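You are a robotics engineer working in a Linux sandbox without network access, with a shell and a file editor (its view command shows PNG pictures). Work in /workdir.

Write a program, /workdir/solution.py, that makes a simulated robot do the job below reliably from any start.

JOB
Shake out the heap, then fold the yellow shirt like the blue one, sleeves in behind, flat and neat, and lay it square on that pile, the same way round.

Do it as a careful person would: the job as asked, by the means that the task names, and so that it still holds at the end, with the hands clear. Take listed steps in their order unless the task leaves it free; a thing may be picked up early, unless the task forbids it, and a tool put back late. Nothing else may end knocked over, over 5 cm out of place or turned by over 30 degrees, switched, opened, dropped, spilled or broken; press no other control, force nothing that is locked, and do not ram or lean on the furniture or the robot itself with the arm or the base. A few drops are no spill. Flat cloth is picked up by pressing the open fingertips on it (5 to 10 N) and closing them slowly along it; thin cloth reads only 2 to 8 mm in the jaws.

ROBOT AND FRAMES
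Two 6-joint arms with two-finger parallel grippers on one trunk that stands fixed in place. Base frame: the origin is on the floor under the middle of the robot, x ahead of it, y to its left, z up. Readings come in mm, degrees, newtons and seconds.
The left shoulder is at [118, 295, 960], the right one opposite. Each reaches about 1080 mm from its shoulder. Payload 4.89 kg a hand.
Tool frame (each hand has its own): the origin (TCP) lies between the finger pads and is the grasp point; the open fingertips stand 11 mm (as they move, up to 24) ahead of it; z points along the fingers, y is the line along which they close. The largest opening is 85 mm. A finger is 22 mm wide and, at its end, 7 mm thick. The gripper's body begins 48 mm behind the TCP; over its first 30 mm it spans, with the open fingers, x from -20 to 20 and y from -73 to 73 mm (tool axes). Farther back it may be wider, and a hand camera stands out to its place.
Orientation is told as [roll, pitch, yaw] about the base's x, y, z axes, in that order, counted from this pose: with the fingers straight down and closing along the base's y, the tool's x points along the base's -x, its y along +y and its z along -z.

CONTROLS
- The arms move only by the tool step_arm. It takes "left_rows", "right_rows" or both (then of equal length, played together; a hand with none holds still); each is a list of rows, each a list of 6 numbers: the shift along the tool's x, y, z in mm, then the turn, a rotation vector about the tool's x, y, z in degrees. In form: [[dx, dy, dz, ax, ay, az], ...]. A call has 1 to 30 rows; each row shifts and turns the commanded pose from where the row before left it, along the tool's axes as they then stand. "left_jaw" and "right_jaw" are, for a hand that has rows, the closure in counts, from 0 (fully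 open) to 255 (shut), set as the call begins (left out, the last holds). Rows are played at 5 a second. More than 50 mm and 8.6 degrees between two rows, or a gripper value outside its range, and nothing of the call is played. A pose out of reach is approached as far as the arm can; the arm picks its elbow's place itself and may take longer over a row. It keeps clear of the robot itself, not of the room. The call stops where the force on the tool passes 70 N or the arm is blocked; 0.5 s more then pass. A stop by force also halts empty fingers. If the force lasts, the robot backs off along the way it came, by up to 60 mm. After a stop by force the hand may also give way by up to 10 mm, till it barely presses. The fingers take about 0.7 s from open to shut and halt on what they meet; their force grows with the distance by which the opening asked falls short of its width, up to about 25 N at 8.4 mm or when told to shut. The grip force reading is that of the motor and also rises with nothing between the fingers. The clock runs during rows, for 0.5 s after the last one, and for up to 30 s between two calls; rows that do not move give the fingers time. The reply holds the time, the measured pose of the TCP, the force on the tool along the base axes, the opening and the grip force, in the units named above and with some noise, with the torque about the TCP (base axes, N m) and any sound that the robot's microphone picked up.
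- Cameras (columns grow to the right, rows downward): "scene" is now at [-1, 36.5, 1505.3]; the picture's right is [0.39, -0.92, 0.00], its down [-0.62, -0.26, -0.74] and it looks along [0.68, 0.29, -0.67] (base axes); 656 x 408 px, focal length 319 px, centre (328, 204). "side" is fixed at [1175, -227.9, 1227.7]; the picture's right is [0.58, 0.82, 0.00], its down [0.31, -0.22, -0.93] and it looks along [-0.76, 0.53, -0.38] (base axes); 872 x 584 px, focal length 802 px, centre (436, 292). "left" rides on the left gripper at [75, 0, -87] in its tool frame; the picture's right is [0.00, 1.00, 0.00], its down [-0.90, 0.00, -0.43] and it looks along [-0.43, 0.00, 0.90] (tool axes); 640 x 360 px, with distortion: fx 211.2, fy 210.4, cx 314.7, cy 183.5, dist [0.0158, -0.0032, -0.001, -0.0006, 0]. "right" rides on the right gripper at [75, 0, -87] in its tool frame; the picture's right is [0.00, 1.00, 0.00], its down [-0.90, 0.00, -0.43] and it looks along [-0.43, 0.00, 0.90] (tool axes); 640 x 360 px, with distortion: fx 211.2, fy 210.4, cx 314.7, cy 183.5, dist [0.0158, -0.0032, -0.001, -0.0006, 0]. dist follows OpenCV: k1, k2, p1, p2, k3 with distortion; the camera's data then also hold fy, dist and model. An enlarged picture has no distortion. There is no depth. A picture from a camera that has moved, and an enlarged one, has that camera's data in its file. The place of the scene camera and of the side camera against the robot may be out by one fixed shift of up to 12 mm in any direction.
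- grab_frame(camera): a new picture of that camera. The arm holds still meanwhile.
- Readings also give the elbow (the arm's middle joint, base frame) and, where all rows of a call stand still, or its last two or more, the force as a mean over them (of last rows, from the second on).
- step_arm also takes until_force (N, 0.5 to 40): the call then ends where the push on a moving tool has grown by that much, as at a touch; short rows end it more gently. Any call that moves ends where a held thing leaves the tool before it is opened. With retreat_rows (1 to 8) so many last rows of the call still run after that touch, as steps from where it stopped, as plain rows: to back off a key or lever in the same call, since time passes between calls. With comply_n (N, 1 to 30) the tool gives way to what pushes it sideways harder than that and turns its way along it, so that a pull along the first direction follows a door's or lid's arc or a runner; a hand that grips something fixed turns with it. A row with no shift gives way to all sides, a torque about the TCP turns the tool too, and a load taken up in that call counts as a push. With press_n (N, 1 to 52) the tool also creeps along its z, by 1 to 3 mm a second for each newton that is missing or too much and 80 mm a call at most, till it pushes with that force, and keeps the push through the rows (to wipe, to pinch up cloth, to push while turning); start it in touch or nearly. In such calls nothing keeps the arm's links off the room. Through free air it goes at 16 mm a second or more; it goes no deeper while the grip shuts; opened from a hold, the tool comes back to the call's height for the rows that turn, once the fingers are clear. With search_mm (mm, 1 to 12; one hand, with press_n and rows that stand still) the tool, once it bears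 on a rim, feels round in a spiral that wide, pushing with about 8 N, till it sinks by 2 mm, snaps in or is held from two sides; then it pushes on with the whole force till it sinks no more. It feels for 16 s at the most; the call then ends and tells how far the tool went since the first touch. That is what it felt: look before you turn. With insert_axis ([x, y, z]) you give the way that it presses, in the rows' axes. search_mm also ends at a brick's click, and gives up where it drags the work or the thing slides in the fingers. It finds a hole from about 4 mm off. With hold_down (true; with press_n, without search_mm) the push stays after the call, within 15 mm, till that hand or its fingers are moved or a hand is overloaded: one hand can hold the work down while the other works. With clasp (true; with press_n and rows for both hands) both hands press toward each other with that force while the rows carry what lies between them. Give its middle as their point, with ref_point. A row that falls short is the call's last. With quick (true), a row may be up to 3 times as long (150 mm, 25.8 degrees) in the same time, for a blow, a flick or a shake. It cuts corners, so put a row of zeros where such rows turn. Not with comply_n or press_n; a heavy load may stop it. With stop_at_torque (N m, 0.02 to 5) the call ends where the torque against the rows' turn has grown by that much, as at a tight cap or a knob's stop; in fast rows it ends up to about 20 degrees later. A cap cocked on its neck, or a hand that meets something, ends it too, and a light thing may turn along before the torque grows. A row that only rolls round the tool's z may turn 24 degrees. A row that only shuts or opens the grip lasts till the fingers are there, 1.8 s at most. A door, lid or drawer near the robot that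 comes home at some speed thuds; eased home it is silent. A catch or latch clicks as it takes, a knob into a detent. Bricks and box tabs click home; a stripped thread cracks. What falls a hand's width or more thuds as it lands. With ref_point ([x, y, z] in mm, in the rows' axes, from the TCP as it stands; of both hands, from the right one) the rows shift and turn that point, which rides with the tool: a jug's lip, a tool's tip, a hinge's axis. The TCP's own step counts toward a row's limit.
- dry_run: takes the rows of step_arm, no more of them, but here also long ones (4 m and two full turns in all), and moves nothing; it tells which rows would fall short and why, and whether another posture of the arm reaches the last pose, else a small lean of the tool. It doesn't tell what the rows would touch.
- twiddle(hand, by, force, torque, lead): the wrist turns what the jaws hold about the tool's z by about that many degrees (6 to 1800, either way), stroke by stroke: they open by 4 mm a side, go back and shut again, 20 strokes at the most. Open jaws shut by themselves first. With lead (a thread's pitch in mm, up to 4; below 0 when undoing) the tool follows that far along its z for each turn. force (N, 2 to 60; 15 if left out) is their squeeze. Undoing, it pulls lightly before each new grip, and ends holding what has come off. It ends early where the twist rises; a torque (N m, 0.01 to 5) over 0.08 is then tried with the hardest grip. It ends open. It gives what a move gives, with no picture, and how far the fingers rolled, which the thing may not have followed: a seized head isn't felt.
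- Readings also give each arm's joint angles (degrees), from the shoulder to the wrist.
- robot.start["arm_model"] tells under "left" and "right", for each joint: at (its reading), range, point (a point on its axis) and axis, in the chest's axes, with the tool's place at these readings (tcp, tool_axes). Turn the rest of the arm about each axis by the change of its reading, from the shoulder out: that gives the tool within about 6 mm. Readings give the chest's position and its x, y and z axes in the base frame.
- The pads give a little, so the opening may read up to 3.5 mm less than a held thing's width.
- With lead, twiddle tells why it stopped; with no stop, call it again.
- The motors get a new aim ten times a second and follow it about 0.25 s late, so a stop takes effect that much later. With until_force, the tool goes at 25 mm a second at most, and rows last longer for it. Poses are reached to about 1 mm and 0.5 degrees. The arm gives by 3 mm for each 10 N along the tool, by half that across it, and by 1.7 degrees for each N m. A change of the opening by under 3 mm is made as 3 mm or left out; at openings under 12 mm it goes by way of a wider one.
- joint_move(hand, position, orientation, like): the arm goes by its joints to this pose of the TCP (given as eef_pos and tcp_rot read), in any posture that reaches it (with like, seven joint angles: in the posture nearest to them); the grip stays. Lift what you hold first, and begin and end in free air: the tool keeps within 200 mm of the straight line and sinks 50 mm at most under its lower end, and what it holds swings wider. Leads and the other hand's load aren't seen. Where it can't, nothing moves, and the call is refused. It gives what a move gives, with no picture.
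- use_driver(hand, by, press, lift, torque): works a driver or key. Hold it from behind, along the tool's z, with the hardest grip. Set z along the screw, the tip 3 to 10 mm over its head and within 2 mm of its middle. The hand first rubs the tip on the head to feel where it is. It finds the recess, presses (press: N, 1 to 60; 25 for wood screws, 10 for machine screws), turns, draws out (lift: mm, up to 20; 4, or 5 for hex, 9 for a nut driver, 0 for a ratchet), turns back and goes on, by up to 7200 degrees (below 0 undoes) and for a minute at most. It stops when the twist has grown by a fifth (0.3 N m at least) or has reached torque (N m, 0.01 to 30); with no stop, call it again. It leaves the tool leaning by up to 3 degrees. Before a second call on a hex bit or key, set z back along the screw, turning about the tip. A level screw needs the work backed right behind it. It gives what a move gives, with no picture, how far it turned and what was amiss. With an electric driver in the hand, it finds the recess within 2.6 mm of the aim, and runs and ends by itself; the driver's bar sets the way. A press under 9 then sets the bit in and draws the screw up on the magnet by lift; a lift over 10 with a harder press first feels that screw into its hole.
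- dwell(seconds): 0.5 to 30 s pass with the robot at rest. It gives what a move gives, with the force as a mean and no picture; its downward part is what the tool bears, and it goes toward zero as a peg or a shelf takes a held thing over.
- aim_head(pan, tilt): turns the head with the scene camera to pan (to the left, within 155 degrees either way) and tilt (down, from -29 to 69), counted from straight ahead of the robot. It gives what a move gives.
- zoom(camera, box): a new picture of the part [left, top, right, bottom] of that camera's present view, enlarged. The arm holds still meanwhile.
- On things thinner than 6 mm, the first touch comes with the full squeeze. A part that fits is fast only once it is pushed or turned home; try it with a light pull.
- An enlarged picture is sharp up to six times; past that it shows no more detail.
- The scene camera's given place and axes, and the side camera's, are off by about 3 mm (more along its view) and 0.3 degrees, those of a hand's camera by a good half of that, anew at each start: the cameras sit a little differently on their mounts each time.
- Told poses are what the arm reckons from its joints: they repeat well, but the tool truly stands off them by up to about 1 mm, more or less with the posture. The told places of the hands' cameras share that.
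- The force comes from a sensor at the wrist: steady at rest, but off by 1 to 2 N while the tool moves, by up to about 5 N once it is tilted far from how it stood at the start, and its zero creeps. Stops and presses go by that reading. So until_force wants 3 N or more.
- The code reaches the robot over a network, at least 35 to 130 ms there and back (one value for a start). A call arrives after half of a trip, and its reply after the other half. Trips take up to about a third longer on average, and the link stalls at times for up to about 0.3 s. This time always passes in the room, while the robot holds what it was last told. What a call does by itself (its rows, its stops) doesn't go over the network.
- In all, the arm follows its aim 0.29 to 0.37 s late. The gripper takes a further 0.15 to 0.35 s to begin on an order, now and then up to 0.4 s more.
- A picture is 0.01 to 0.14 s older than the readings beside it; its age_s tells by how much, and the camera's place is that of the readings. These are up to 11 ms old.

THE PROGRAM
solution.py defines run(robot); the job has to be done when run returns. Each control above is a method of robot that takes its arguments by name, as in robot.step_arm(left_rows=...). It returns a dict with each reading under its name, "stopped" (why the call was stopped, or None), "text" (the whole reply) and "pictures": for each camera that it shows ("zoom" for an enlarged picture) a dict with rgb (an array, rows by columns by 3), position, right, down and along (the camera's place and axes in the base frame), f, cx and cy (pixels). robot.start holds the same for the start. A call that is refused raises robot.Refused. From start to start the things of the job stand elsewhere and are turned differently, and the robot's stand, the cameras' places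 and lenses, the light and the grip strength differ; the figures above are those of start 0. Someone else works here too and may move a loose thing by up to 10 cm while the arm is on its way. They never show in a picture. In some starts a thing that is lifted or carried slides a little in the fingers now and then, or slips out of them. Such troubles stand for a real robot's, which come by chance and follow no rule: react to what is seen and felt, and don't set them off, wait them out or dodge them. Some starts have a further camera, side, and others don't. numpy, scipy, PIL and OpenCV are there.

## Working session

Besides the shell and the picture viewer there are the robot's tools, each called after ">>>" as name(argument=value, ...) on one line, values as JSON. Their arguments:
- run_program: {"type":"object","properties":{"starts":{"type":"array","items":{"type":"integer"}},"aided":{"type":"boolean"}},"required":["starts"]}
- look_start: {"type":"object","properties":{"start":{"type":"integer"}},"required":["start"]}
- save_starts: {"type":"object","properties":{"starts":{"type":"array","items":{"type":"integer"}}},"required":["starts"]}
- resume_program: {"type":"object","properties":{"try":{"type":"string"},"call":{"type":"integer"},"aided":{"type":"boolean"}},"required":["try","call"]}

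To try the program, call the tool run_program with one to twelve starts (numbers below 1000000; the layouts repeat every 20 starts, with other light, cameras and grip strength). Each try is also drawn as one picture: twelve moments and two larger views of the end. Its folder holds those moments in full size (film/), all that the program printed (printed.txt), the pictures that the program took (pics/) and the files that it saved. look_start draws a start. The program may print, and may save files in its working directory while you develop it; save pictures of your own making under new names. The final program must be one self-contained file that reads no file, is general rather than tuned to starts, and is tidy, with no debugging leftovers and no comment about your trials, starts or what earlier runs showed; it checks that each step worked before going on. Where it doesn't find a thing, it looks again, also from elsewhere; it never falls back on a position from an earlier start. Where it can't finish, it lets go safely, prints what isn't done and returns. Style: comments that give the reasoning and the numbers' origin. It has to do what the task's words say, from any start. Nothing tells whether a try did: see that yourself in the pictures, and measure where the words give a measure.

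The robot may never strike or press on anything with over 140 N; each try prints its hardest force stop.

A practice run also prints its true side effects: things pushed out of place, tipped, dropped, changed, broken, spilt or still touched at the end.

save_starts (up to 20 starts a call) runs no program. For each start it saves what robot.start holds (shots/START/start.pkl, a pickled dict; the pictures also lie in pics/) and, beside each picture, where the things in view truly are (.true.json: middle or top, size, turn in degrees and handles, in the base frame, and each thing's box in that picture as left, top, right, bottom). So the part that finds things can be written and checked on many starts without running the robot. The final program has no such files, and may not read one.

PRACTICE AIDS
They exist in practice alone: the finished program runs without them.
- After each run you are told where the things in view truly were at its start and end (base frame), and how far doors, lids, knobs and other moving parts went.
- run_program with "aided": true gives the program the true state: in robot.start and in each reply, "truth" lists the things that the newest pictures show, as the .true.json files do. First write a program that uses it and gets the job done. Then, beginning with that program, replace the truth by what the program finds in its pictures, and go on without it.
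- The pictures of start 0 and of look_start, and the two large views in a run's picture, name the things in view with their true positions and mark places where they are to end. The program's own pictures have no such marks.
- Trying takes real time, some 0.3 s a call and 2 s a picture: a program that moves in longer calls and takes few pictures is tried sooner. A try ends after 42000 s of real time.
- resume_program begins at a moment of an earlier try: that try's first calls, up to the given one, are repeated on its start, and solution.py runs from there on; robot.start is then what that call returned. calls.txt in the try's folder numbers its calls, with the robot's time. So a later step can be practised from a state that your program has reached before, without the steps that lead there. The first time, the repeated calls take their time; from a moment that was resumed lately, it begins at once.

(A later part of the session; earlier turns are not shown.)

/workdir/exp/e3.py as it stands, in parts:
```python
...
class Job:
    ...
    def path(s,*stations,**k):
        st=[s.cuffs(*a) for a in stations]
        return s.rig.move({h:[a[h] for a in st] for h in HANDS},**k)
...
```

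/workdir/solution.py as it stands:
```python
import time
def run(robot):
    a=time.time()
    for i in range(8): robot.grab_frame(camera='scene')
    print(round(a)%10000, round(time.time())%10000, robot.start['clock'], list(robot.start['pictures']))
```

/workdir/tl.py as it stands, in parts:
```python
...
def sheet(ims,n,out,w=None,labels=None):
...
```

```bash
cd /workdir; ls -la . src exp runs | head -100
```

```text
.:
total 64
drwxr-xr-x  9 agent agent 4096 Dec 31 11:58 .
drwxr-xr-x 22 root  root  4096 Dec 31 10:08 ..
drwxr-xr-x  2 agent agent 4096 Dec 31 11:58 exp
-rwxr-xr-x  1 agent agent  151 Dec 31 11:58 mk.sh
-rw-r--r--  1 agent agent 1842 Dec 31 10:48 mock.py
drwxr-xr-x  2 agent agent 4096 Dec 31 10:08 pics
drwxr-xr-x 23 agent agent 4096 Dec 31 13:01 runs
drwxr-xr-x 22 agent agent 4096 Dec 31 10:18 shots
-rw-r--r--  1 agent agent  207 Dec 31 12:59 solution.py
drwxr-xr-x  2 agent agent 4096 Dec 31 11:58 src
drwxr-xr-x  3 agent agent 4096 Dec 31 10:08 start0
-rw-r--r--  1 agent agent 1096 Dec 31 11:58 t3.py
-rw-r--r--  1 agent agent  915 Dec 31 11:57 t_tips.py
-rw-r--r--  1 agent agent 1890 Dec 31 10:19 tl.py
drwxr-xr-x  2 agent agent 4096 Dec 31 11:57 v

exp:
total 40
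drwxr-xr-x 2 agent agent 4096 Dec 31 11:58 .
drwxr-xr-x 9 agent agent 4096 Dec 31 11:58 ..
-rw-r--r-- 1 agent agent 6589 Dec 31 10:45 base.py
-rw-r--r-- 1 agent agent 1274 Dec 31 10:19 e1.py
-rw-r--r-- 1 agent agent 3779 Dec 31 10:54 e2.py
-rw-r--r-- 1 agent agent 9338 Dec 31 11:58 e3.py
-rw-r--r-- 1 agent agent 1990 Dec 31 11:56 tips.py

runs:
total 92
drwxr-xr-x 23 agent agent 4096 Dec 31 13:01 .
drwxr-xr-x  9 agent agent 4096 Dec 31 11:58 ..
drwxr-xr-x  4 agent agent 4096 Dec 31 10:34 002_start0
drwxr-xr-x  4 agent agent 4096 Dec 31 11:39 003_start0
drwxr-xr-x  4 agent agent 4096 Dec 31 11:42 003_start1
drwxr-xr-x  4 agent agent 4096 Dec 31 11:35 003_start11
drwxr-xr-x  4 agent agent 4096 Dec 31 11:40 003_start3
drwxr-xr-x  4 agent agent 4096 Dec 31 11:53 003_start5
drwxr-xr-x  4 agent agent 4096 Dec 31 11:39 003_start9
drwxr-xr-x  4 agent agent 4096 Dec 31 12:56 004_start0
drwxr-xr-x  4 agent agent 4096 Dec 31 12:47 004_start1
drwxr-xr-x  4 agent agent 4096 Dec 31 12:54 004_start11
drwxr-xr-x  4 agent agent 4096 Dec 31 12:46 004_start12
drwxr-xr-x  4 agent agent 4096 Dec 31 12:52 004_start13
drwxr-xr-x  4 agent agent 4096 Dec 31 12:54 004_start2
drwxr-xr-x  4 agent agent 4096 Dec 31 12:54 004_start3
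drwxr-xr-x  4 agent agent 4096 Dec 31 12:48 004_start4
drwxr-xr-x  4 agent agent 4096 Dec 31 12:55 004_start5
drwxr-xr-x  4 agent agent 4096 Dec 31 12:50 004_start6
drwxr-xr-x  4 agent agent 4096 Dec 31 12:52 004_start8
drwxr-xr-x  4 agent agent 4096 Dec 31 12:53 004_start9
drwxr-xr-x  4 agent agent 4096 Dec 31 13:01 005_start0
drwxr-xr-x  4 agent agent 4096 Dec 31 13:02 006_start9

src:
total 32
drwxr-xr-x 2 agent agent 4096 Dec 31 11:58 .
drwxr-xr-x 9 agent agent 4096 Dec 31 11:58 ..
-rw-r--r-- 1 agent agent 9567 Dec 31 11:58 a_core.py
-rw-r--r-- 1 agent agent 4898 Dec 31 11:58 b_see.py
-rw-r--r-- 1 agent agent 1710 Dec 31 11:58 dev.py
```

```bash
cd /workdir; cat src/a_core.py; cat src/b_see.py
```

```text
import itertools

import cv2
import numpy as np
from scipy import ndimage
from scipy.spatial.transform import Rotation

HANDS = ("left", "right")
SIDE = {"left": 1, "right": -1}
OTHER = {"left": "right", "right": "left"}
UP = np.array([0.0, 0.0, 1.0])
FINGERS_DOWN = np.diag([-1.0, 1.0, -1.0])


class Setback(Exception):
    """A step did not work out; the text says which."""


# ---------------------------------------------------------------- geometry

def vec(*numbers):
    return np.array(numbers, float)


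def norm(v):
    return float(np.linalg.norm(v))


def unit(v):
    return np.asarray(v, float) / max(norm(v), 1e-9)


def level(heading):
    """The horizontal unit vector with this heading (degrees from ahead to the left)."""
    return vec(np.cos(np.radians(heading)), np.sin(np.radians(heading)), 0)


def heading_of(v):
    return float(np.degrees(np.arctan2(v[1], v[0])))


def at_height(point, z):
    return vec(point[0], point[1], z)


def turn(axis, degrees):
    return Rotation.from_rotvec(unit(axis) * degrees, degrees=True).as_matrix()


def turn_between(first, second):
    """The rotation vector, in degrees and in the first's axes, from one to the other."""
    return Rotation.from_matrix(first.T @ second).as_rotvec(degrees=True)


def leaning(heading, lean):
    """Tool axes with the fingertips swung by `lean` from straight down toward `heading`.
    The jaws close level and across that heading; the camera is on the side away from it."""
    return turn(level(heading - 90), lean) @ turn(UP, heading) @ FINGERS_DOWN


def between(first, second, share):
    """The pose that share of the way from the first pose to the second."""
    swing = Rotation.from_rotvec(share * turn_between(first[1], second[1]), degrees=True)
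    return first[0] + share * (second[0] - first[0]), first[1] @ swing.as_matrix()


def tip_length(opening):
    """How far the fingertips stand ahead of the TCP: they swing on an arc from 11 mm
    (open, 85 mm) to 24 mm (shut)."""
    return 24.0 - 13.0 * (opening / 85.0) ** 2


class Posture:
    """An arm's elbow-up posture for a tool pose. The lengths are those of arm_model."""

    def __init__(self, hand, pose):
        point, axes = pose
        base = vec(60, 420 * SIDE[hand], 960)
        flange = point - 242 * axes[:, 2]
        radius = max(norm((flange - base)[:2]), 135)
        heading = heading_of(flange - base) + SIDE[hand] * np.degrees(np.arcsin(134 / radius))
        out, across = level(heading), level(heading + 90)
        link = unit(np.cross(axes[:, 2], across))
        wrist = flange - 100 * link
        forearm_end = wrist + 127 * SIDE[hand] * across
        ahead, above = (wrist - base) @ out, wrist[2] - base[2]
        self.stretch = np.hypot(ahead, above)
        cosine = (425 ** 2 + self.stretch ** 2 - 392 ** 2) / (2 * 425 * self.stretch)
        rise = np.arctan2(above, ahead) + np.arccos(np.clip(cosine, -1, 1))
        elbow = base + 425 * (np.cos(rise) * out + np.sin(rise) * UP)
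        self.sideways = abs(np.degrees(np.arcsin(axes[:, 2] @ across)))
        self.roll = np.degrees(np.arctan2(link @ axes[:, 1], -link @ axes[:, 0]))
        # Balls (middle, radius) that cover the arm from the knuckles to the elbow.
        balls = [(point + axes @ vec(0, 45, -62), 26), (point + axes @ vec(0, -45, -62), 26),
                 (point + axes @ vec(72, 0, -100), 30), (point - 125 * axes[:, 2], 42),
                 (point - 185 * axes[:, 2], 42), (flange, 58), (wrist, 58)]
        balls += [(forearm_end + share * (elbow - forearm_end), 58) for share in (0, .2, .4, .6)]
        self.middles = np.array([ball[0] for ball in balls])
        self.radii = np.array([ball[1] for ball in balls])

    def reachable(self, stretch=806):
        """Short of the straight arm (817 mm), the folded one, the wrist's singular
        posture (90 degrees) and the end of its roll (175 degrees)."""
        return 200 < self.stretch < stretch and self.sideways < 72 and abs(self.roll) < 170

    def lowest(self):
        return float(np.min(self.middles[:, 2] - self.radii))

    def gap_to(self, other):
        apart = np.linalg.norm(self.middles[:, None] - other.middles[None], axis=2)
        return float(np.min(apart - self.radii[:, None] - other.radii[None]))


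# ---------------------------------------------------------------- moving

class Rig:
    """The robot, moved by poses (point, tool axes) in the base frame."""

    def __init__(self, robot):
        self.robot = robot
        self.reading = robot.start
        self.aim = {hand: self.measured(hand) for hand in HANDS}
        self.floor = None  # no part of an arm behind the fingers may go under this height

    def measured(self, hand):
        swing = Rotation.from_euler("xyz", self.reading[hand + "_tcp_rot"], degrees=True)
        return vec(*self.reading[hand + "_eef_pos"]), swing.as_matrix() @ FINGERS_DOWN

    def opening(self, hand):
        return self.reading[hand + "_gripper_width"]

    def holds(self, hand):
        """Shut on nothing the jaws read 0; one layer of cloth is about a millimetre."""
        return 0.6 < self.opening(hand) < 45

    def play(self, tracks, jaws=None, **options):
        """Play a list of poses for each hand, one pose a row. `jaws` gives openings in mm.
        Tells whether the hands got to the end."""
        for hand, track in tracks.items():
            if self.floor and any(Posture(hand, pose).lowest() < self.floor for pose in track):
                raise Setback(f"the {hand} arm would have met the table")
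        count = max(len(track) for track in tracks.values())
        for first in range(0, count, 30):
            order = dict(options)
            for hand, track in tracks.items():
                rows = []
                for index in range(first, min(first + 30, count)):
                    point, axes = self.aim[hand]
                    self.aim[hand] = goal = track[min(index, len(track) - 1)]
                    rows.append([*(axes.T @ (goal[0] - point)).tolist(),
                                 *turn_between(axes, goal[1]).tolist()])
                order[hand + "_rows"] = rows
                if jaws and hand in jaws:
                    order[hand + "_jaw"] = int(round(255 * (1 - jaws[hand] / 85)))
            self.reading = self.robot.step_arm(**order)
            arrived = not self.reading["stopped"]
            for hand in tracks:
                # Within what the arm lags and gives, the aim is still the commanded pose.
                point, axes = self.measured(hand)
                miss = norm(point - self.aim[hand][0])
                twist = norm(turn_between(axes, self.aim[hand][1]))
                moved = miss > 5 or self.reading["stopped"] or "press_n" in options
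                self.aim[hand] = (point if moved else self.aim[hand][0],
                                  axes if twist > 1.5 else self.aim[hand][1])
                arrived = arrived and miss < 20 and twist < 8
            if not arrived:
                return False
        return True

    def move(self, ways, speed=240, jaws=None, smooth=1, rest=0, **options):
        """Move the hands in step through their lists of poses, at up to `speed` mm/s.
        `smooth` averages the progress over so many rows: over one period of its swing,
        that leaves hanging cloth at rest. `rest` rows stand still at the end."""
        quick = speed > 245
        legs = max(len(way) for way in ways.values())
        ways = {hand: [self.aim[hand], *way] + [way[-1]] * (legs - len(way))
                for hand, way in ways.items()}
        rows = [max(max(norm(way[leg + 1][0] - way[leg][0]) * 5 / speed,
                        norm(turn_between(way[leg][1], way[leg + 1][1])) / (20 if quick else 8.3),
                        1e-3) for way in ways.values()) for leg in range(legs)]
        marks = np.concatenate([[0], np.cumsum(rows)])
        count = int(np.ceil(marks[-1]))
        steps = np.convolve(np.full(count, marks[-1] / count), np.full(smooth, 1 / smooth))
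        progress = np.interp(np.cumsum(np.append(steps, [0] * rest)), marks, np.arange(legs + 1))
        leg_of = np.minimum(progress.astype(int), legs - 1)
        tracks = {hand: [between(way[leg], way[leg + 1], done - leg)
                         for leg, done in zip(leg_of, progress)] for hand, way in ways.items()}
        if quick:
            options["quick"] = True
        return self.play(tracks, jaws, **options)

    def grip(self, jaws, rows=1, **options):
        """Set the openings with the hands at rest."""
        self.play({hand: [self.aim[hand]] * rows for hand in jaws}, jaws, **options)

    def shifted(self, hand, shift):
        return self.aim[hand][0] + shift, self.aim[hand][1]

    def backed(self, hand, distance):
        return self.shifted(hand, -distance * self.aim[hand][1][:, 2])

    def picture(self, camera):
        return View(self.robot.grab_frame(camera=camera)["pictures"][camera])

    def turn_head(self, pan, tilt):
        self.robot.aim_head(pan=float(pan), tilt=float(tilt))
        self.overview = self.picture("scene")
        return self.overview

    def close_up(self, points):
        """An enlarged picture from the head that takes in all these points."""
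        pixels = self.overview.pixels(np.array(points))
        size = vec(*self.overview.rgb.shape[1::-1])
        low, high = np.clip(pixels.min(0), 0, size - 40), np.clip(pixels.max(0), 40, size)
        box = [int(number) for number in (*low, *high)]
        return View(self.robot.zoom(camera="scene", box=box)["pictures"]["zoom"])


# ---------------------------------------------------------------- seeing

class View:
    """A picture with its camera."""

    def __init__(self, picture):
        self.data = picture
        self.rgb = np.ascontiguousarray(picture["rgb"])
        self.eye = vec(*picture["position"])

    def pixels(self, points):
        data, rays = self.data, points - self.eye
        depth = np.maximum(rays @ vec(*data["along"]), 1e-3)
        x, y = rays @ vec(*data["right"]) / depth, rays @ vec(*data["down"]) / depth
        if data.get("dist") is not None:
            k1, k2, p1, p2, k3 = data["dist"]
            x, y = np.clip(x, -2, 2), np.clip(y, -2, 2)  # the model holds in the picture only
            r2 = x * x + y * y
            gain = 1 + r2 * (k1 + r2 * (k2 + r2 * k3))
            x, y = (x * gain + 2 * p1 * x * y + p2 * (r2 + 2 * x * x),
                    y * gain + 2 * p2 * x * y + p1 * (r2 + 2 * y * y))
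        return np.stack([data["f"] * x + data["cx"],
                         data.get("fy", data["f"]) * y + data["cy"]], axis=-1)

    def colours(self, grid):
        """The picture as it falls on a grid of points: RGB from 0 to 1, black outside it."""
        where = np.clip(self.pixels(grid), -9, 9999).astype(np.float32)
        smooth = cv2.GaussianBlur(self.rgb.astype(np.float32) / 255, (0, 0), 0.7)
        return cv2.remap(smooth, where[..., 0], where[..., 1], cv2.INTER_LINEAR)


def coloured(rgb, hues, saturation):
    hue, strength, value = cv2.split(cv2.cvtColor(rgb, cv2.COLOR_RGB2HSV))
    return ((hue - hues[0]) % 360 < hues[1] - hues[0]) & (strength > saturation) & (value > 0.07)


def yellow(rgb):
    """The shirt's hue is 36 to 46 degrees, up to 60 where overexposed; wood lies under 33."""
    return coloured(rgb, (33, 62), 0.47)


def blue(rgb):
    return coloured(rgb, (195, 250), 0.22)


def red(rgb):
    return coloured(rgb, (-15, 20), 0.5)


def disc(diameter):
    size = int(diameter) | 1
    return cv2.getStructuringElement(cv2.MORPH_ELLIPSE, (size, size))


def opened(mask, diameter):
    return cv2.morphologyEx(mask.astype(np.uint8), cv2.MORPH_OPEN, disc(diameter)) > 0


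def largest(mask):
    """The largest patch of a mask with its holes filled."""
    labels, count = ndimage.label(mask)
    if not count:
        return mask
    return ndimage.binary_fill_holes(labels == 1 + np.argmax(np.bincount(labels.ravel())[1:]))


def plane(origin, down, right, rows, columns):
    """A grid of points: origin + row * down + column * right."""
    return origin + rows[:, None, None] * down + columns[None, :, None] * right


def hanging_ends(view, top):
    """The lower ends of the cloth that hangs from `top`, as seen on the upright plane
    through it: for each the middle of its last 30 mm, and its width."""
    step, band = 3.0, 10
    grid = plane(top, -UP, level(heading_of(top - view.eye) - 90),
                 np.arange(0, 840, step), np.arange(-240, 240, step))
    labels, _ = ndimage.label(opened(yellow(view.colours(grid)), 3))
    mask = (labels > 0) & (np.bincount(labels.ravel())[labels] * step ** 2 > 1500)
    bottom = np.where(mask.any(0), len(mask) - 1 - np.argmax(mask[::-1], axis=0), -1)
    bottom[[0, -1]] = -1
    unused, ends = bottom.copy(), []
    while unused.max() > 30 and len(ends) < 4:
        first = last = int(np.argmax(unused))
        row = bottom[first]
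        while row - band <= bottom[first - 1] <= row:
            first -= 1
        while row - band <= bottom[last + 1] <= row:
            last += 1
        unused[max(first - 3, 0):last + 4] = -1
        if max(bottom[first - 1], bottom[last + 1]) < row and last - first >= 3:
            window = np.s_[row - band:row + 1, first:last + 1]
            ends.append((grid[window][mask[window]].mean(0), (last - first + 1) * step))
    return ends


def crossing(first_view, first_point, second_view, second_point):
    """Where the second view's ray passes closest to the first's, and how far apart they are."""
    one, two = first_point - first_view.eye, second_point - second_view.eye
    s, t = np.linalg.lstsq(np.c_[one, -two], second_view.eye - first_view.eye, rcond=None)[0]
    point = second_view.eye + t * two
    return point, norm(first_view.eye + s * one - point)


def lowest_end(head_view, hand_view, top):
    """The lowest hanging end that both cameras agree on, and its width for the hand."""
    found = []
    for (seen, _), (felt, width) in itertools.product(hanging_ends(head_view, top),
                                                      hanging_ends(hand_view, top)):
        point, gap = crossing(head_view, seen, hand_view, felt)
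        if gap < 35 and norm((point - top)[:2]) < 170:
            scale = norm(point - hand_view.eye) / norm(felt - hand_view.eye)
            found.append((point[2] + gap, point, width * scale))
    return min(found, key=lambda end: end[0])[1:] if found else (None, None)
```

```bash
cd /workdir; cat exp/e3.py; cat src/dev.py; cat mk.sh; cat tl.py
```

```text
HANG = vec(700, 80, 1590)
HOLD = {"left": leaning(-25, 75), "right": leaning(40, 85)}
TAKE = {"left": leaning(-22, 72), "right": leaning(55, 72)}
PARK = {"left": (vec(470, 720, 1080), leaning(0, 0)), "right": (vec(470, -200, 1050), leaning(30, 0))}
TABLE = 730.0

def look_pose(hand, z):
    return at_height(HANG, z) - 165 * TAKE[hand][:, 2], TAKE[hand]

def table_grid(z, step=2.0):
    return plane(vec(1200, 950, z), vec(-1,0,0), vec(0,-1,0), np.arange(0, 900, step), np.arange(0, 1400, step))

class Job:
    def __init__(s, robot):
        s.rig = Rig(robot); s.rig.floor = TABLE + 5
    def survey(s):
        rig=s.rig
        rig.move({h:[PARK[h]] for h in HANDS}, 500)
        v=rig.turn_head(18, 38)
        g=table_grid(TABLE,4); rgb=v.colours(g)
        green=largest(opened(coloured(rgb,(62,190),.06),3)); 
        cols=(np.abs(g[0,:,1]-200)<250); s.edge=float(np.median([g[np.nonzero(green[:,c])[0].max(),c,0] for c in np.nonzero(cols)[0] if green[:,c].any()]))
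        g=table_grid(TABLE+48,4); m=blue(v.colours(g))&(g[...,1]<300)&(g[...,0]<950)&(g[...,1]>-320); P=g[largest(opened(m,9))]
        s.pile=P.mean(0); s.pile_left=P[:,1].max(); log('edge',s.edge,'pile',s.pile,s.pile_left)
    def lift_heap(s, attempt):
        rig=s.rig; v=rig.picture('scene'); g=table_grid(TABLE+35,4); m=largest(opened(yellow(v.colours(g)),5))
        d=ndimage.distance_transform_edt(m); P=g[d>=min(d.max()*.8,35)]
        c=P[np.argmin(P@level(20+100*attempt)*(1 if attempt else 0)+np.linalg.norm(P-P.mean(0),axis=1)*.5)]
        h='left' if c[1]>-20 else 'right'; f=OTHER[h]; R=leaning(-20*SIDE[h],0)
        rig.move({h:[(at_height(c,TABLE+190),R),(at_height(c,TABLE+85),R)]},500,{h:42})
        rig.move({h:[(at_height(c,TABLE+15),R)]},25,until_force=3)
        rig.grip({h:0})
        if not rig.holds(h):
            rig.move({h:[rig.shifted(h,150*UP),PARK[h]]},500,{h:85}); return None
        rig.move({h:[(at_height(c,TABLE+330),leaning(-20*SIDE[h],20)),(HANG,HOLD[h])],f:[between(rig.aim[f],look_pose(f,1200),.3),look_pose(f,1200)]},500,{f:85},smooth=5)
        return h
    def take_lowest(s,h):
        rig=s.rig; f=OTHER[h]; R=TAKE[f]
        for k in range(4):
            if not rig.holds(h): return None
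            hv=rig.close_up([HANG+vec(0,y,z) for y in(-170,170) for z in(-150,-850)])
            tip,w=lowest_end(hv,rig.picture(f),HANG); log('TIP',tip,w)
            ends=hanging_ends(hv,HANG)
            if not ends: return None
            if tip is None or tip[2]>ends[0][0][2]+110:
                rig.move({f:[look_pose(f,max(ends[0][0][2],TABLE+150))]},500); continue
            tip[2]=max(tip[2]+10,TABLE+135)
            if w>58: tip=tip+R[:,1]*38*(1 if k%2==0 else -1)
            rig.move({f:[(tip-75*R[:,2],R),(tip+4*R[:,2],R)]},240)
            rig.grip({f:0})
            if rig.holds(f): return norm(rig.aim[h][0]-rig.aim[f][0])
            rig.move({f:[rig.backed(f,75),look_pose(f,tip[2])]},240,{f:85},rest=3)
    def hand_over(s,h,L):
        rig=s.rig; f=OTHER[h]; top=vec(700,200,1330); d=min(.8*L,300)
        low=top+d*vec(0,SIDE[h]*.95,-.3); a=between(rig.aim[f],(top,HOLD[f]),.5)
        Rh=leaning(-50*SIDE[h],45)
        rig.move({f:[a,(top,HOLD[f])],h:[(a[0]+d*vec(0,SIDE[h]*.8,.6),between(rig.aim[h],(low,Rh),.5)[1]),(low,Rh)]},450)
        rig.move({h:[rig.shifted(h,vec(-10,10*SIDE[h],10))]},25,{h:85})
        away=rig.backed(h,90)
        rig.move({f:[rig.shifted(f,40*UP),(at_height(HANG,1400),HOLD[f]),(HANG,HOLD[f])],h:[away,between(away,look_pose(h,890),.4),look_pose(h,890)]},400,smooth=3)
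    def cuffs(s,x,y,z,span,lean=45):
        out={}
        for h in HANDS:
            p=vec(x,y+SIDE[h]*span/2,z)
            for l in range(lean,90,5):
                out[h]=(p,leaning(-35 if h=='left' else 50,l))
                if Posture(h,out[h]).reachable(790): break
        return out
    def path(s,*stations,**k):
        st=[s.cuffs(*a) for a in stations]
        return s.rig.move({h:[a[h] for a in st] for h in HANDS},**k)
    def put_down(s):
        rig=s.rig; s.path((s.edge+200,300,1250,300),(s.edge+200,300,800,300),speed=450); rig.grip({h:85 for h in HANDS}); s.park()
    def park(s):
        rig=s.rig; rig.move({h:[(rig.backed(h,60)[0]+60*UP,rig.aim[h][1]),PARK[h]] for h in HANDS},650)
    def both_cuffs(s):
        rig=s.rig
        for attempt in range(3):
            h=s.lift_heap(attempt)
            if not h: continue
            for k in range(3):
                L=s.take_lowest(h); log('L',L)
                if L is None: break
                if L>640: return L
                if k<2: s.hand_over(h,L); h=OTHER[h]
            s.put_down()
        raise Setback('no cuffs')
    def front_view(s,x,y,z):
        v=s.rig.close_up([vec(x,y+a,z+b) for a in(-380,380) for b in(40,-480)])
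        g=plane(vec(x,y,z),-UP,vec(0,-1,0),np.arange(0,480,2.),np.arange(-250,250,2.)); rgb=v.colours(g)
        m=largest(opened(yellow(rgb),3)); r=(red(rgb)&m).sum()*4; log('area',m.sum()*4,'red',r); return r>300
    def lay(s,L,var):
        rig=s.rig; x,y,z=680,200,1240
        hi=max(HANDS,key=lambda h:rig.aim[h][0][2]); mid=(rig.aim['left'][0]+rig.aim['right'][0])/2; end=s.cuffs(x,y,z,L)
        rig.move({h:[(mid+(vec(x,y,z)-mid)*t+(1 if h==hi else -1)*.48*L*vec(0,SIDE[hi]*np.sin(t*np.pi/2),np.cos(t*np.pi/2)),between(rig.aim[h],end[h],t)[1]) for t in(.25,.5,.75)]+[end[h]] for h in HANDS},400)
        s.front_view(x,y,z)
        seq=[(0,-110),(-50,-220),(-50,-220),(30,0),(30,0),(30,0),(0,-110),(-50,-220),(-50,-220),(0,0)]+[(0,0)]*4
        st=[s.cuffs(x,y,z+a,L+b) for a,b in seq]; rig.play({h:[a[h] for a in st] for h in HANDS},quick=True)
        front=s.front_view(x,y,z)
        y0=s.y0=max(s.pile_left+300,280); E=s.edge; sp=(240,400)[var%2]
        if front:
            s.axis=180; xe=E+50
            s.path((E+420,y0,1190,L,60),speed=300,smooth=5)
            s.path((E+400,y0,1100,L,55),(xe+40,y0,790,L),(xe,y0,790,L),speed=sp)
        else:
            s.axis=0; xe=E+380
            if var//2%2 and E>420: s.path((E-70,y0,1190,L),(E-70,y0,900,L),(E+60,y0,840,L),(xe,y0,830,L),speed=sp,smooth=3)
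            else:
                s.path((E+10,y0,1190,L),speed=300,smooth=5)
                s.path((E+30,y0,1100,L),(xe-40,y0,810,L),(xe,y0,800,L),speed=sp)
        s.top()
        s.path((xe-110*np.cos(np.radians(s.axis)),y0,790,L-110),speed=200)
        rig.grip({h:60 for h in HANDS}); s.park()
    def top(s):
        v=s.rig.close_up([vec(s.edge+a,s.y0+b,TABLE) for a in(-20,480) for b in(-330,330)])
        g=table_grid(TABLE+6); return g,largest(opened(yellow(v.colours(g)),3))
    def tip_pose(s,p,hd,lean,w):
        R=leaning(hd,lean); return p-tip_length(w)*R[:,2]+UP*11*abs(R[2,0]),R
    def plan(s,points,closing):
        best=None
        for order in (points,points[::-1]):
            opts={}
            for h,pts in zip(HANDS,order):
                opts[h]=[]
                for hd in(closing+90,closing-90):
                    for lean in(0,10,-10,20,-20,30,-30,40,-40):
                        po=[Posture(h,s.tip_pose(p,hd,lean,0)) for p in pts]
                        if all(q.reachable(800) and abs(q.roll)<150 and q.lowest()>TABLE+8 for q in po): opts[h].append((abs(lean)+abs(po[0].roll)*.05,hd,lean,po,pts))
            for a in opts['left']:
                for b in opts['right']:
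                    if (best is None or a[0]+b[0]<best[0]) and min(p.gap_to(q) for p,q in zip(a[3],b[3]))>25: best=(a[0]+b[0],dict(left=a,right=b))
        if best is None: raise Setback('no plan')
        return best[1]
    def fold(s,paths,closing,w,force):
        rig=s.rig; pl=s.plan([[p[0]+60*UP]+p for p in paths],closing); log('plan',{h:pl[h][1:3] for h in HANDS})
        P=lambda h,p,w:s.tip_pose(p,pl[h][1],pl[h][2],w)
        rig.move({h:[P(h,pl[h][4][0],w),P(h,pl[h][4][1]+12*UP,w)] for h in HANDS},550,{h:w for h in HANDS},smooth=2)
        rig.grip({h:w for h in HANDS},rows=3,press_n=force)
        rig.grip({h:0 for h in HANDS},rows=3,press_n=force)
        rig.picture('left'); s.top()
        rig.move({h:[P(h,p,0) for p in pl[h][4][2:]] for h in HANDS},150)
        rig.picture('left'); s.top()
        rig.grip({h:30 for h in HANDS}); s.park()
    def body(s):
        g,m=s.top(); core=opened(m,70); P=g[core][:,:2].astype(np.float32)
        (cx,cy),(a,b),ang=cv2.minAreaRect(P); ang=s.axis+(ang-s.axis+45)%90-45
        u,v=level(ang),level(ang+90); c=vec(cx,cy,TABLE); Q=g[m]-c; U,V=Q@u,Q@v
        hem=np.percentile(U[abs(V)<80],.5); topu=np.percentile(U[abs(V)<90],99.5)
        low=(U<hem+60)&(abs(V)<170); l,r=np.percentile(V[low],[99,1]); log('body',c,ang,'len',topu-hem,'w',l-r,'area',m.sum()*4)
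        return c+hem*u+v*(l+r)/2,u,v,topu-hem,l-r,g[m]

def run(robot):
    j=Job(robot); var=int(abs(robot.start['left_eef_pos'][0])*10); log('var',var%2,var//2%2,var//4%3)
    j.survey(); L=j.both_cuffs(); j.lay(L,var)
    o,u,v,Ln,W,pts=j.body(); print('laid',j.axis,round(Ln),round(W))
    if not(280<Ln<450 and 190<W<340): return
    sg=1 if v[1]<0 else -1; v=v*sg; mode=var//4%3
    w=(40,60,40)[mode]; inset=(12,20,14)[mode]; closing=heading_of(u if mode==2 else v)
    paths=[]
    for a in (28,Ln-65):
        r=W/2-inset-82; c=o+a*u+82*v
        paths.append([c+r*v]+[c+(r+8)*np.cos(t)*v+UP*(10+.8*r*np.sin(t)) for t in np.radians([45,90,135,175])])
    j.fold(paths,closing,w,6); j.top()


# ======== development wrapper
import time as _time, traceback as _tb
_LOG=[None]
def log(*a):
    if _LOG[0] is None: _LOG[0]=open('log.txt','a')
    print(*[np.round(x,1).tolist() if isinstance(x,np.ndarray) else (round(float(x),2) if isinstance(x,(float,np.floating)) else x) for x in a],file=_LOG[0],flush=True)
class _Late(BaseException): pass
class _Spy:
    def __init__(s,r): s._r=r; s.start=r.start; s.Refused=r.Refused; s.n=0; s.t0=_time.time(); s.shirt=None
    def __getattr__(s,name):
        f=getattr(s._r,name)
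        def call(**k):
            if LIMIT<_time.time()-T0<86400: raise _Late()
            r=f(**k); s.n+=1
            o={a:b for a,b in k.items() if not a.endswith('rows')}
            hs=[h for h in HANDS if h+'_rows' in k]
            log(f"#{s.n} {name} {len(k[hs[0]+'_rows']) if hs else ''} {o} t={r.get('clock')} real={_time.time()-s.t0:.0f}",*[f"| {h[0]} {r[h+'_eef_pos']} {r[h+'_tcp_rot']} F{r[h+'_ft_force']} w{r[h+'_gripper_width']}" for h in hs], ('STOP '+r['stopped'][:110]) if r.get('stopped') else '')
            extra=[l for l in r.get('text','').split('\n') if l.split(':')[0] not in r and l!=r.get('stopped')]
            if extra and hs: log('    TEXT',' / '.join(extra)[:300])
            for t in r.get('truth') or []:
                if t['name']=='yellow shirt' and r.get('pictures'): s.shirt=t; log('    truth',{a:t[a] for a in t if a not in('name','box')})
                if t['name']=='folded blue shirt' and r.get('pictures'): s.pile=t
            return r
        return call
_run=run
def run(robot):
    try: _run(_Spy(robot))
    except _Late: print('cut by wall limit')
    except Exception: log(_tb.format_exc()); print(_tb.format_exc()[-400:])
#!/bin/bash
# usage: mk.sh LIMIT_SECONDS files...
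L=$1; shift
( cat "$@" /workdir/src/dev.py; echo "T0=$(date +%s); LIMIT=$L" ) > /workdir/solution.py
import cv2, numpy as np, json, pickle, glob, os
def load(path):
    p=json.load(open(path.replace('.png','.json')))
    for k in ('position','right','down','along'): p[k]=np.array(p[k],float)
    p['rgb']=cv2.imread(path)[:,:,::-1].copy()
    return p
def project(p,P):
    d=np.asarray(P,float)-p['position']
    z=d@p['along']; x=d@p['right']/z; y=d@p['down']/z
    if p.get('dist') is not None:
        k1,k2,p1,p2,k3=p['dist']; r=np.minimum(x*x+y*y,4); g=1+k1*r+k2*r*r+k3*r**3
        x,y=x*g+2*p1*x*y+p2*(r+2*x*x), y*g+p1*(r+2*y*y)+2*p2*x*y
    u=p['f']*x+p['cx']; v=p.get('fy',p['f'])*y+p['cy']
    return np.stack([np.where(z>0,u,-1e4),np.where(z>0,v,-1e4)],-1)
def ortho(p,z=730,x0=300,x1=1400,y0=-500,y1=1100,s=2.5,grid=True):
    xs=np.arange(x1,x0,-s); ys=np.arange(y1,y0,-s)
    X,Y=np.meshgrid(xs,ys,indexing='ij')
    uv=project(p,np.stack([X,Y,X*0+z],-1)).astype(np.float32)
    im=cv2.remap(np.ascontiguousarray(p['rgb'][:,:,::-1]),uv[...,0],uv[...,1],cv2.INTER_LINEAR)
    if grid:
        for x in range(int(np.ceil(x0/100))*100,x1,100):
            for y in range(int(np.ceil(y0/100))*100,y1,100):
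                cv2.drawMarker(im,(int((y1-y)/s),int((x1-x)/s)),(255,255,255),0,4)
            cv2.putText(im,str(x),(0,int((x1-x)/s)),0,.35,(0,255,255))
        for y in range(int(np.ceil(y0/100))*100,y1,100): cv2.putText(im,str(y),(int((y1-y)/s)-10,im.shape[0]-3),0,.35,(0,255,255))
    return im
def sheet(ims,n,out,w=None,labels=None):
    if w: ims=[cv2.resize(i,(w,int(i.shape[0]*w/i.shape[1])),interpolation=cv2.INTER_AREA) for i in ims]
    H=max(i.shape[0] for i in ims); W=max(i.shape[1] for i in ims)
    r=(len(ims)+n-1)//n; S=np.zeros((r*H,n*W,3),np.uint8)
    for k,i in enumerate(ims):
        S[k//n*H:k//n*H+i.shape[0],k%n*W:k%n*W+i.shape[1]]=i
        if labels: cv2.putText(S,str(labels[k]),(k%n*W+30,k//n*H+16),0,.55,(0,0,255),2)
    cv2.imwrite(out,S)
```

```bash
cd /workdir; ls v; ls runs/004_start0 runs/004_start0/pics runs/004_start0/film; cat runs/004_start0/calls.txt | cut -c1-160; cat mock.py t3.py
```

```text
a.jpg
b.jpg
runs/004_start0:
calls.txt
film
film.png
log.txt
pics
printed.txt
solution.py

runs/004_start0/film:
00_0s.png
01_3s.png
02_3s.png
03_14s.png
04_20s.png
05_25s.png
06_31s.png
07_37s.png
08_44s.png
09_52s.png
10_58s.png
11_58s.png

runs/004_start0/pics:
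000_left.json
000_left.png
000_right.json
000_right.png
000_scene.json
000_scene.png
000_side.json
000_side.png
003_scene.json
003_scene.png
004_scene.json
004_scene.png
010_zoom.json
010_zoom.png
011_right.json
011_right.png
020_zoom.json
020_zoom.png
021_left.json
021_left.png
026_zoom.json
026_zoom.png
027_left.json
027_left.png
032_zoom.json
032_zoom.png
034_zoom.json
034_zoom.png
037_zoom.json
037_zoom.png
042_zoom.json
042_zoom.png
1 2.0 s step_arm
2 3.2 s aim_head
3 3.3 s grab_frame
4 3.5 s grab_frame
5 5.4 s step_arm
6 8.3 s step_arm
7 14.1 s step_arm
8 17.7 s step_arm
9 17.8 s zoom
10 18.0 s grab_frame
11 19.6 s step_arm
12 22.3 s step_arm
13 25.2 s step_arm
14 27.4 s step_arm
15 31.2 s step_arm
16 31.3 s zoom
17 31.4 s grab_frame
18 33.2 s step_arm
19 35.1 s step_arm
20 37.5 s step_arm
21 37.6 s zoom
22 37.7 s grab_frame
23 39.3 s step_arm
24 41.3 s step_arm
25 43.6 s step_arm
26 43.7 s zoom
27 47.2 s step_arm
28 47.4 s zoom
29 52.0 s step_arm
30 52.2 s zoom
31 54.7 s step_arm
32 56.2 s step_arm
33 58.1 s step_arm
34 58.2 s zoom
"""Kinematics-only stand-in: checks row limits and reach, counts robot seconds."""
import pickle, json, copy, sys, numpy as np
from scipy.spatial.transform import Rotation as Rot
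B={}; exec(open('/workdir/exp/base.py').read(),B)
class Mock:
    class Refused(Exception): pass
    def __init__(s,i):
        s.start=pickle.load(open(f'/workdir/shots/{i}/start.pkl','rb')); s.start['truth']=json.load(open(f'/workdir/shots/{i}/pics/000_scene.true.json'))['things']
        s.r=dict(s.start); s.p={h:(np.array(s.r[h+'_eef_pos']),Rot.from_euler('xyz',s.r[h+'_tcp_rot'],degrees=True).as_matrix()@B['DOWN']) for h in B['HANDS']}
    def step_arm(s,**k):
        s.r=dict(s.r); q=3 if k.get('quick') else 1
        for h in B['HANDS']:
            rows=k.get(h+'_rows')
            if rows is None: continue
            n=len(rows); assert 1<=n<=30; p,R=s.p[h]; bad=None
            for r in rows:
                assert np.linalg.norm(r[:3])<=50*q and np.linalg.norm(r[3:])<=8.6*q,r
                p=p+R@r[:3]; R=R@Rot.from_rotvec(r[3:],degrees=True).as_matrix(); j=B['ik'](h,p,R)
                if j['D']>808 or j['D']<230 or not 25<j['w2']<155 or abs(j['w3'])>170 or j['Wz']<830: bad=(p.round(),j)
            if bad: print('!!!! REACH',h,*bad)
            s.p[h]=(p,R); s.r[h+'_eef_pos']=p.round(1).tolist(); s.r[h+'_tcp_rot']=Rot.from_matrix(R@B['DOWN']).as_euler('xyz',degrees=True).round(1).tolist()
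            if h+'_jaw' in k: s.r[h+'_gripper_width']=max(4,85*(1-k[h+'_jaw']/255))
        s.r['clock']+=n*.2+.6
        return s.r
    def grab_frame(s,camera): return s.r
    def zoom(s,camera,box): print('box',box); return dict(s.r,pictures={'zoom':s.r['pictures'][camera]})
    def aim_head(s,pan,tilt): return s.r
    def dwell(s,seconds): return s.r
if __name__=='__main__':
    import solution; solution.run(Mock(int(sys.argv[1])))
import os,sys; from mock import *; import solution as S
from solution import *
S.log=lambda *a: print(*[np.round(x) if isinstance(x,np.ndarray) else x for x in a]) if a[0] in('edge','plan') else None
Mock.zoom=lambda s,camera,box: dict(s.r,pictures={'zoom':s.r['pictures'][camera]})
for i in (0,9,11):
  for front in (0,1):
    for var in (0,3):
        m=Mock(i); j=Job(m); j.survey(); j.edge={0:515,9:525,11:365}[i]; j.pile_left={0:50,9:90,11:-60}[i]
        h=j.lift_heap(0)
        for z in (1200,885):
            S.lowest_end=lambda *a:(vec(690,70,z),40); S.hanging_ends=lambda *a:[(vec(690,70,z),40)]
            L=j.take_lowest(h)
            if z>1000: j.hand_over(h,L); h=OTHER[h]
        j.front_view=lambda *a:front
        j.lay(L,var); u=level(j.axis); o=vec(j.edge+(400 if front else 30),j.y0,730); v=vec(0,-1,0)
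        paths=[]
        for a in (28,300):
            r=35; c=o+a*u+82*v
            paths.append([c+r*v]+[c+(r+8)*np.cos(t)*v+UP*(10+.8*r*np.sin(t)) for t in np.radians([45,90,135,175])])
        j.fold(paths,90 if var else 0,40,6); print(i,front,var,m.r['clock'])
```

View /workdir/start0/pics/000_scene.png

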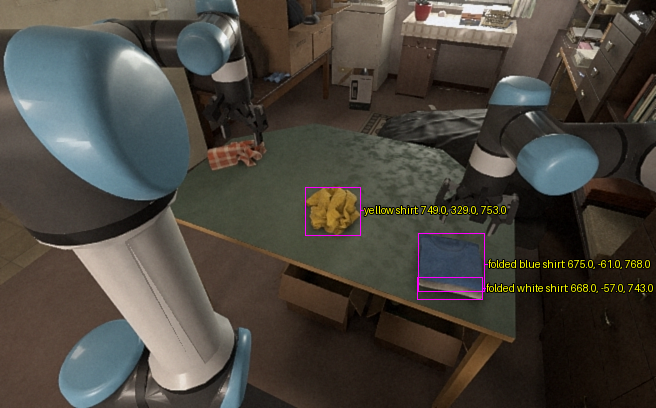

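```bash
cd /workdir; cat > /tmp/a.py <<'E'
from tl import *
ims=[];lab=[]
for s in (0,2,12,13,3,4,6,9):
    fs=sorted(glob.glob(f'runs/004_start{s}/pics/*_zoom.png'))
    for f in fs[-4:]:
        ims.append(cv2.imread(f)); lab.append(f'{s}:'+os.path.basename(f)[:3])
sheet(ims[:16],4,'v/a.jpg',480,lab[:16]); sheet(ims[16:],4,'v/b.jpg',480,lab[16:])
E
PYTHONPATH=. python3 /tmp/a.py
```

```text
Traceback (most recent call last):
  File "/tmp/a.py", line 1, in <module>
    from tl import *
  File "/workdir/tl.py", line 1, in <module>
    import cv2, numpy as np, json, pickle, glob, os
ModuleNotFoundError: No module named 'cv2'
```

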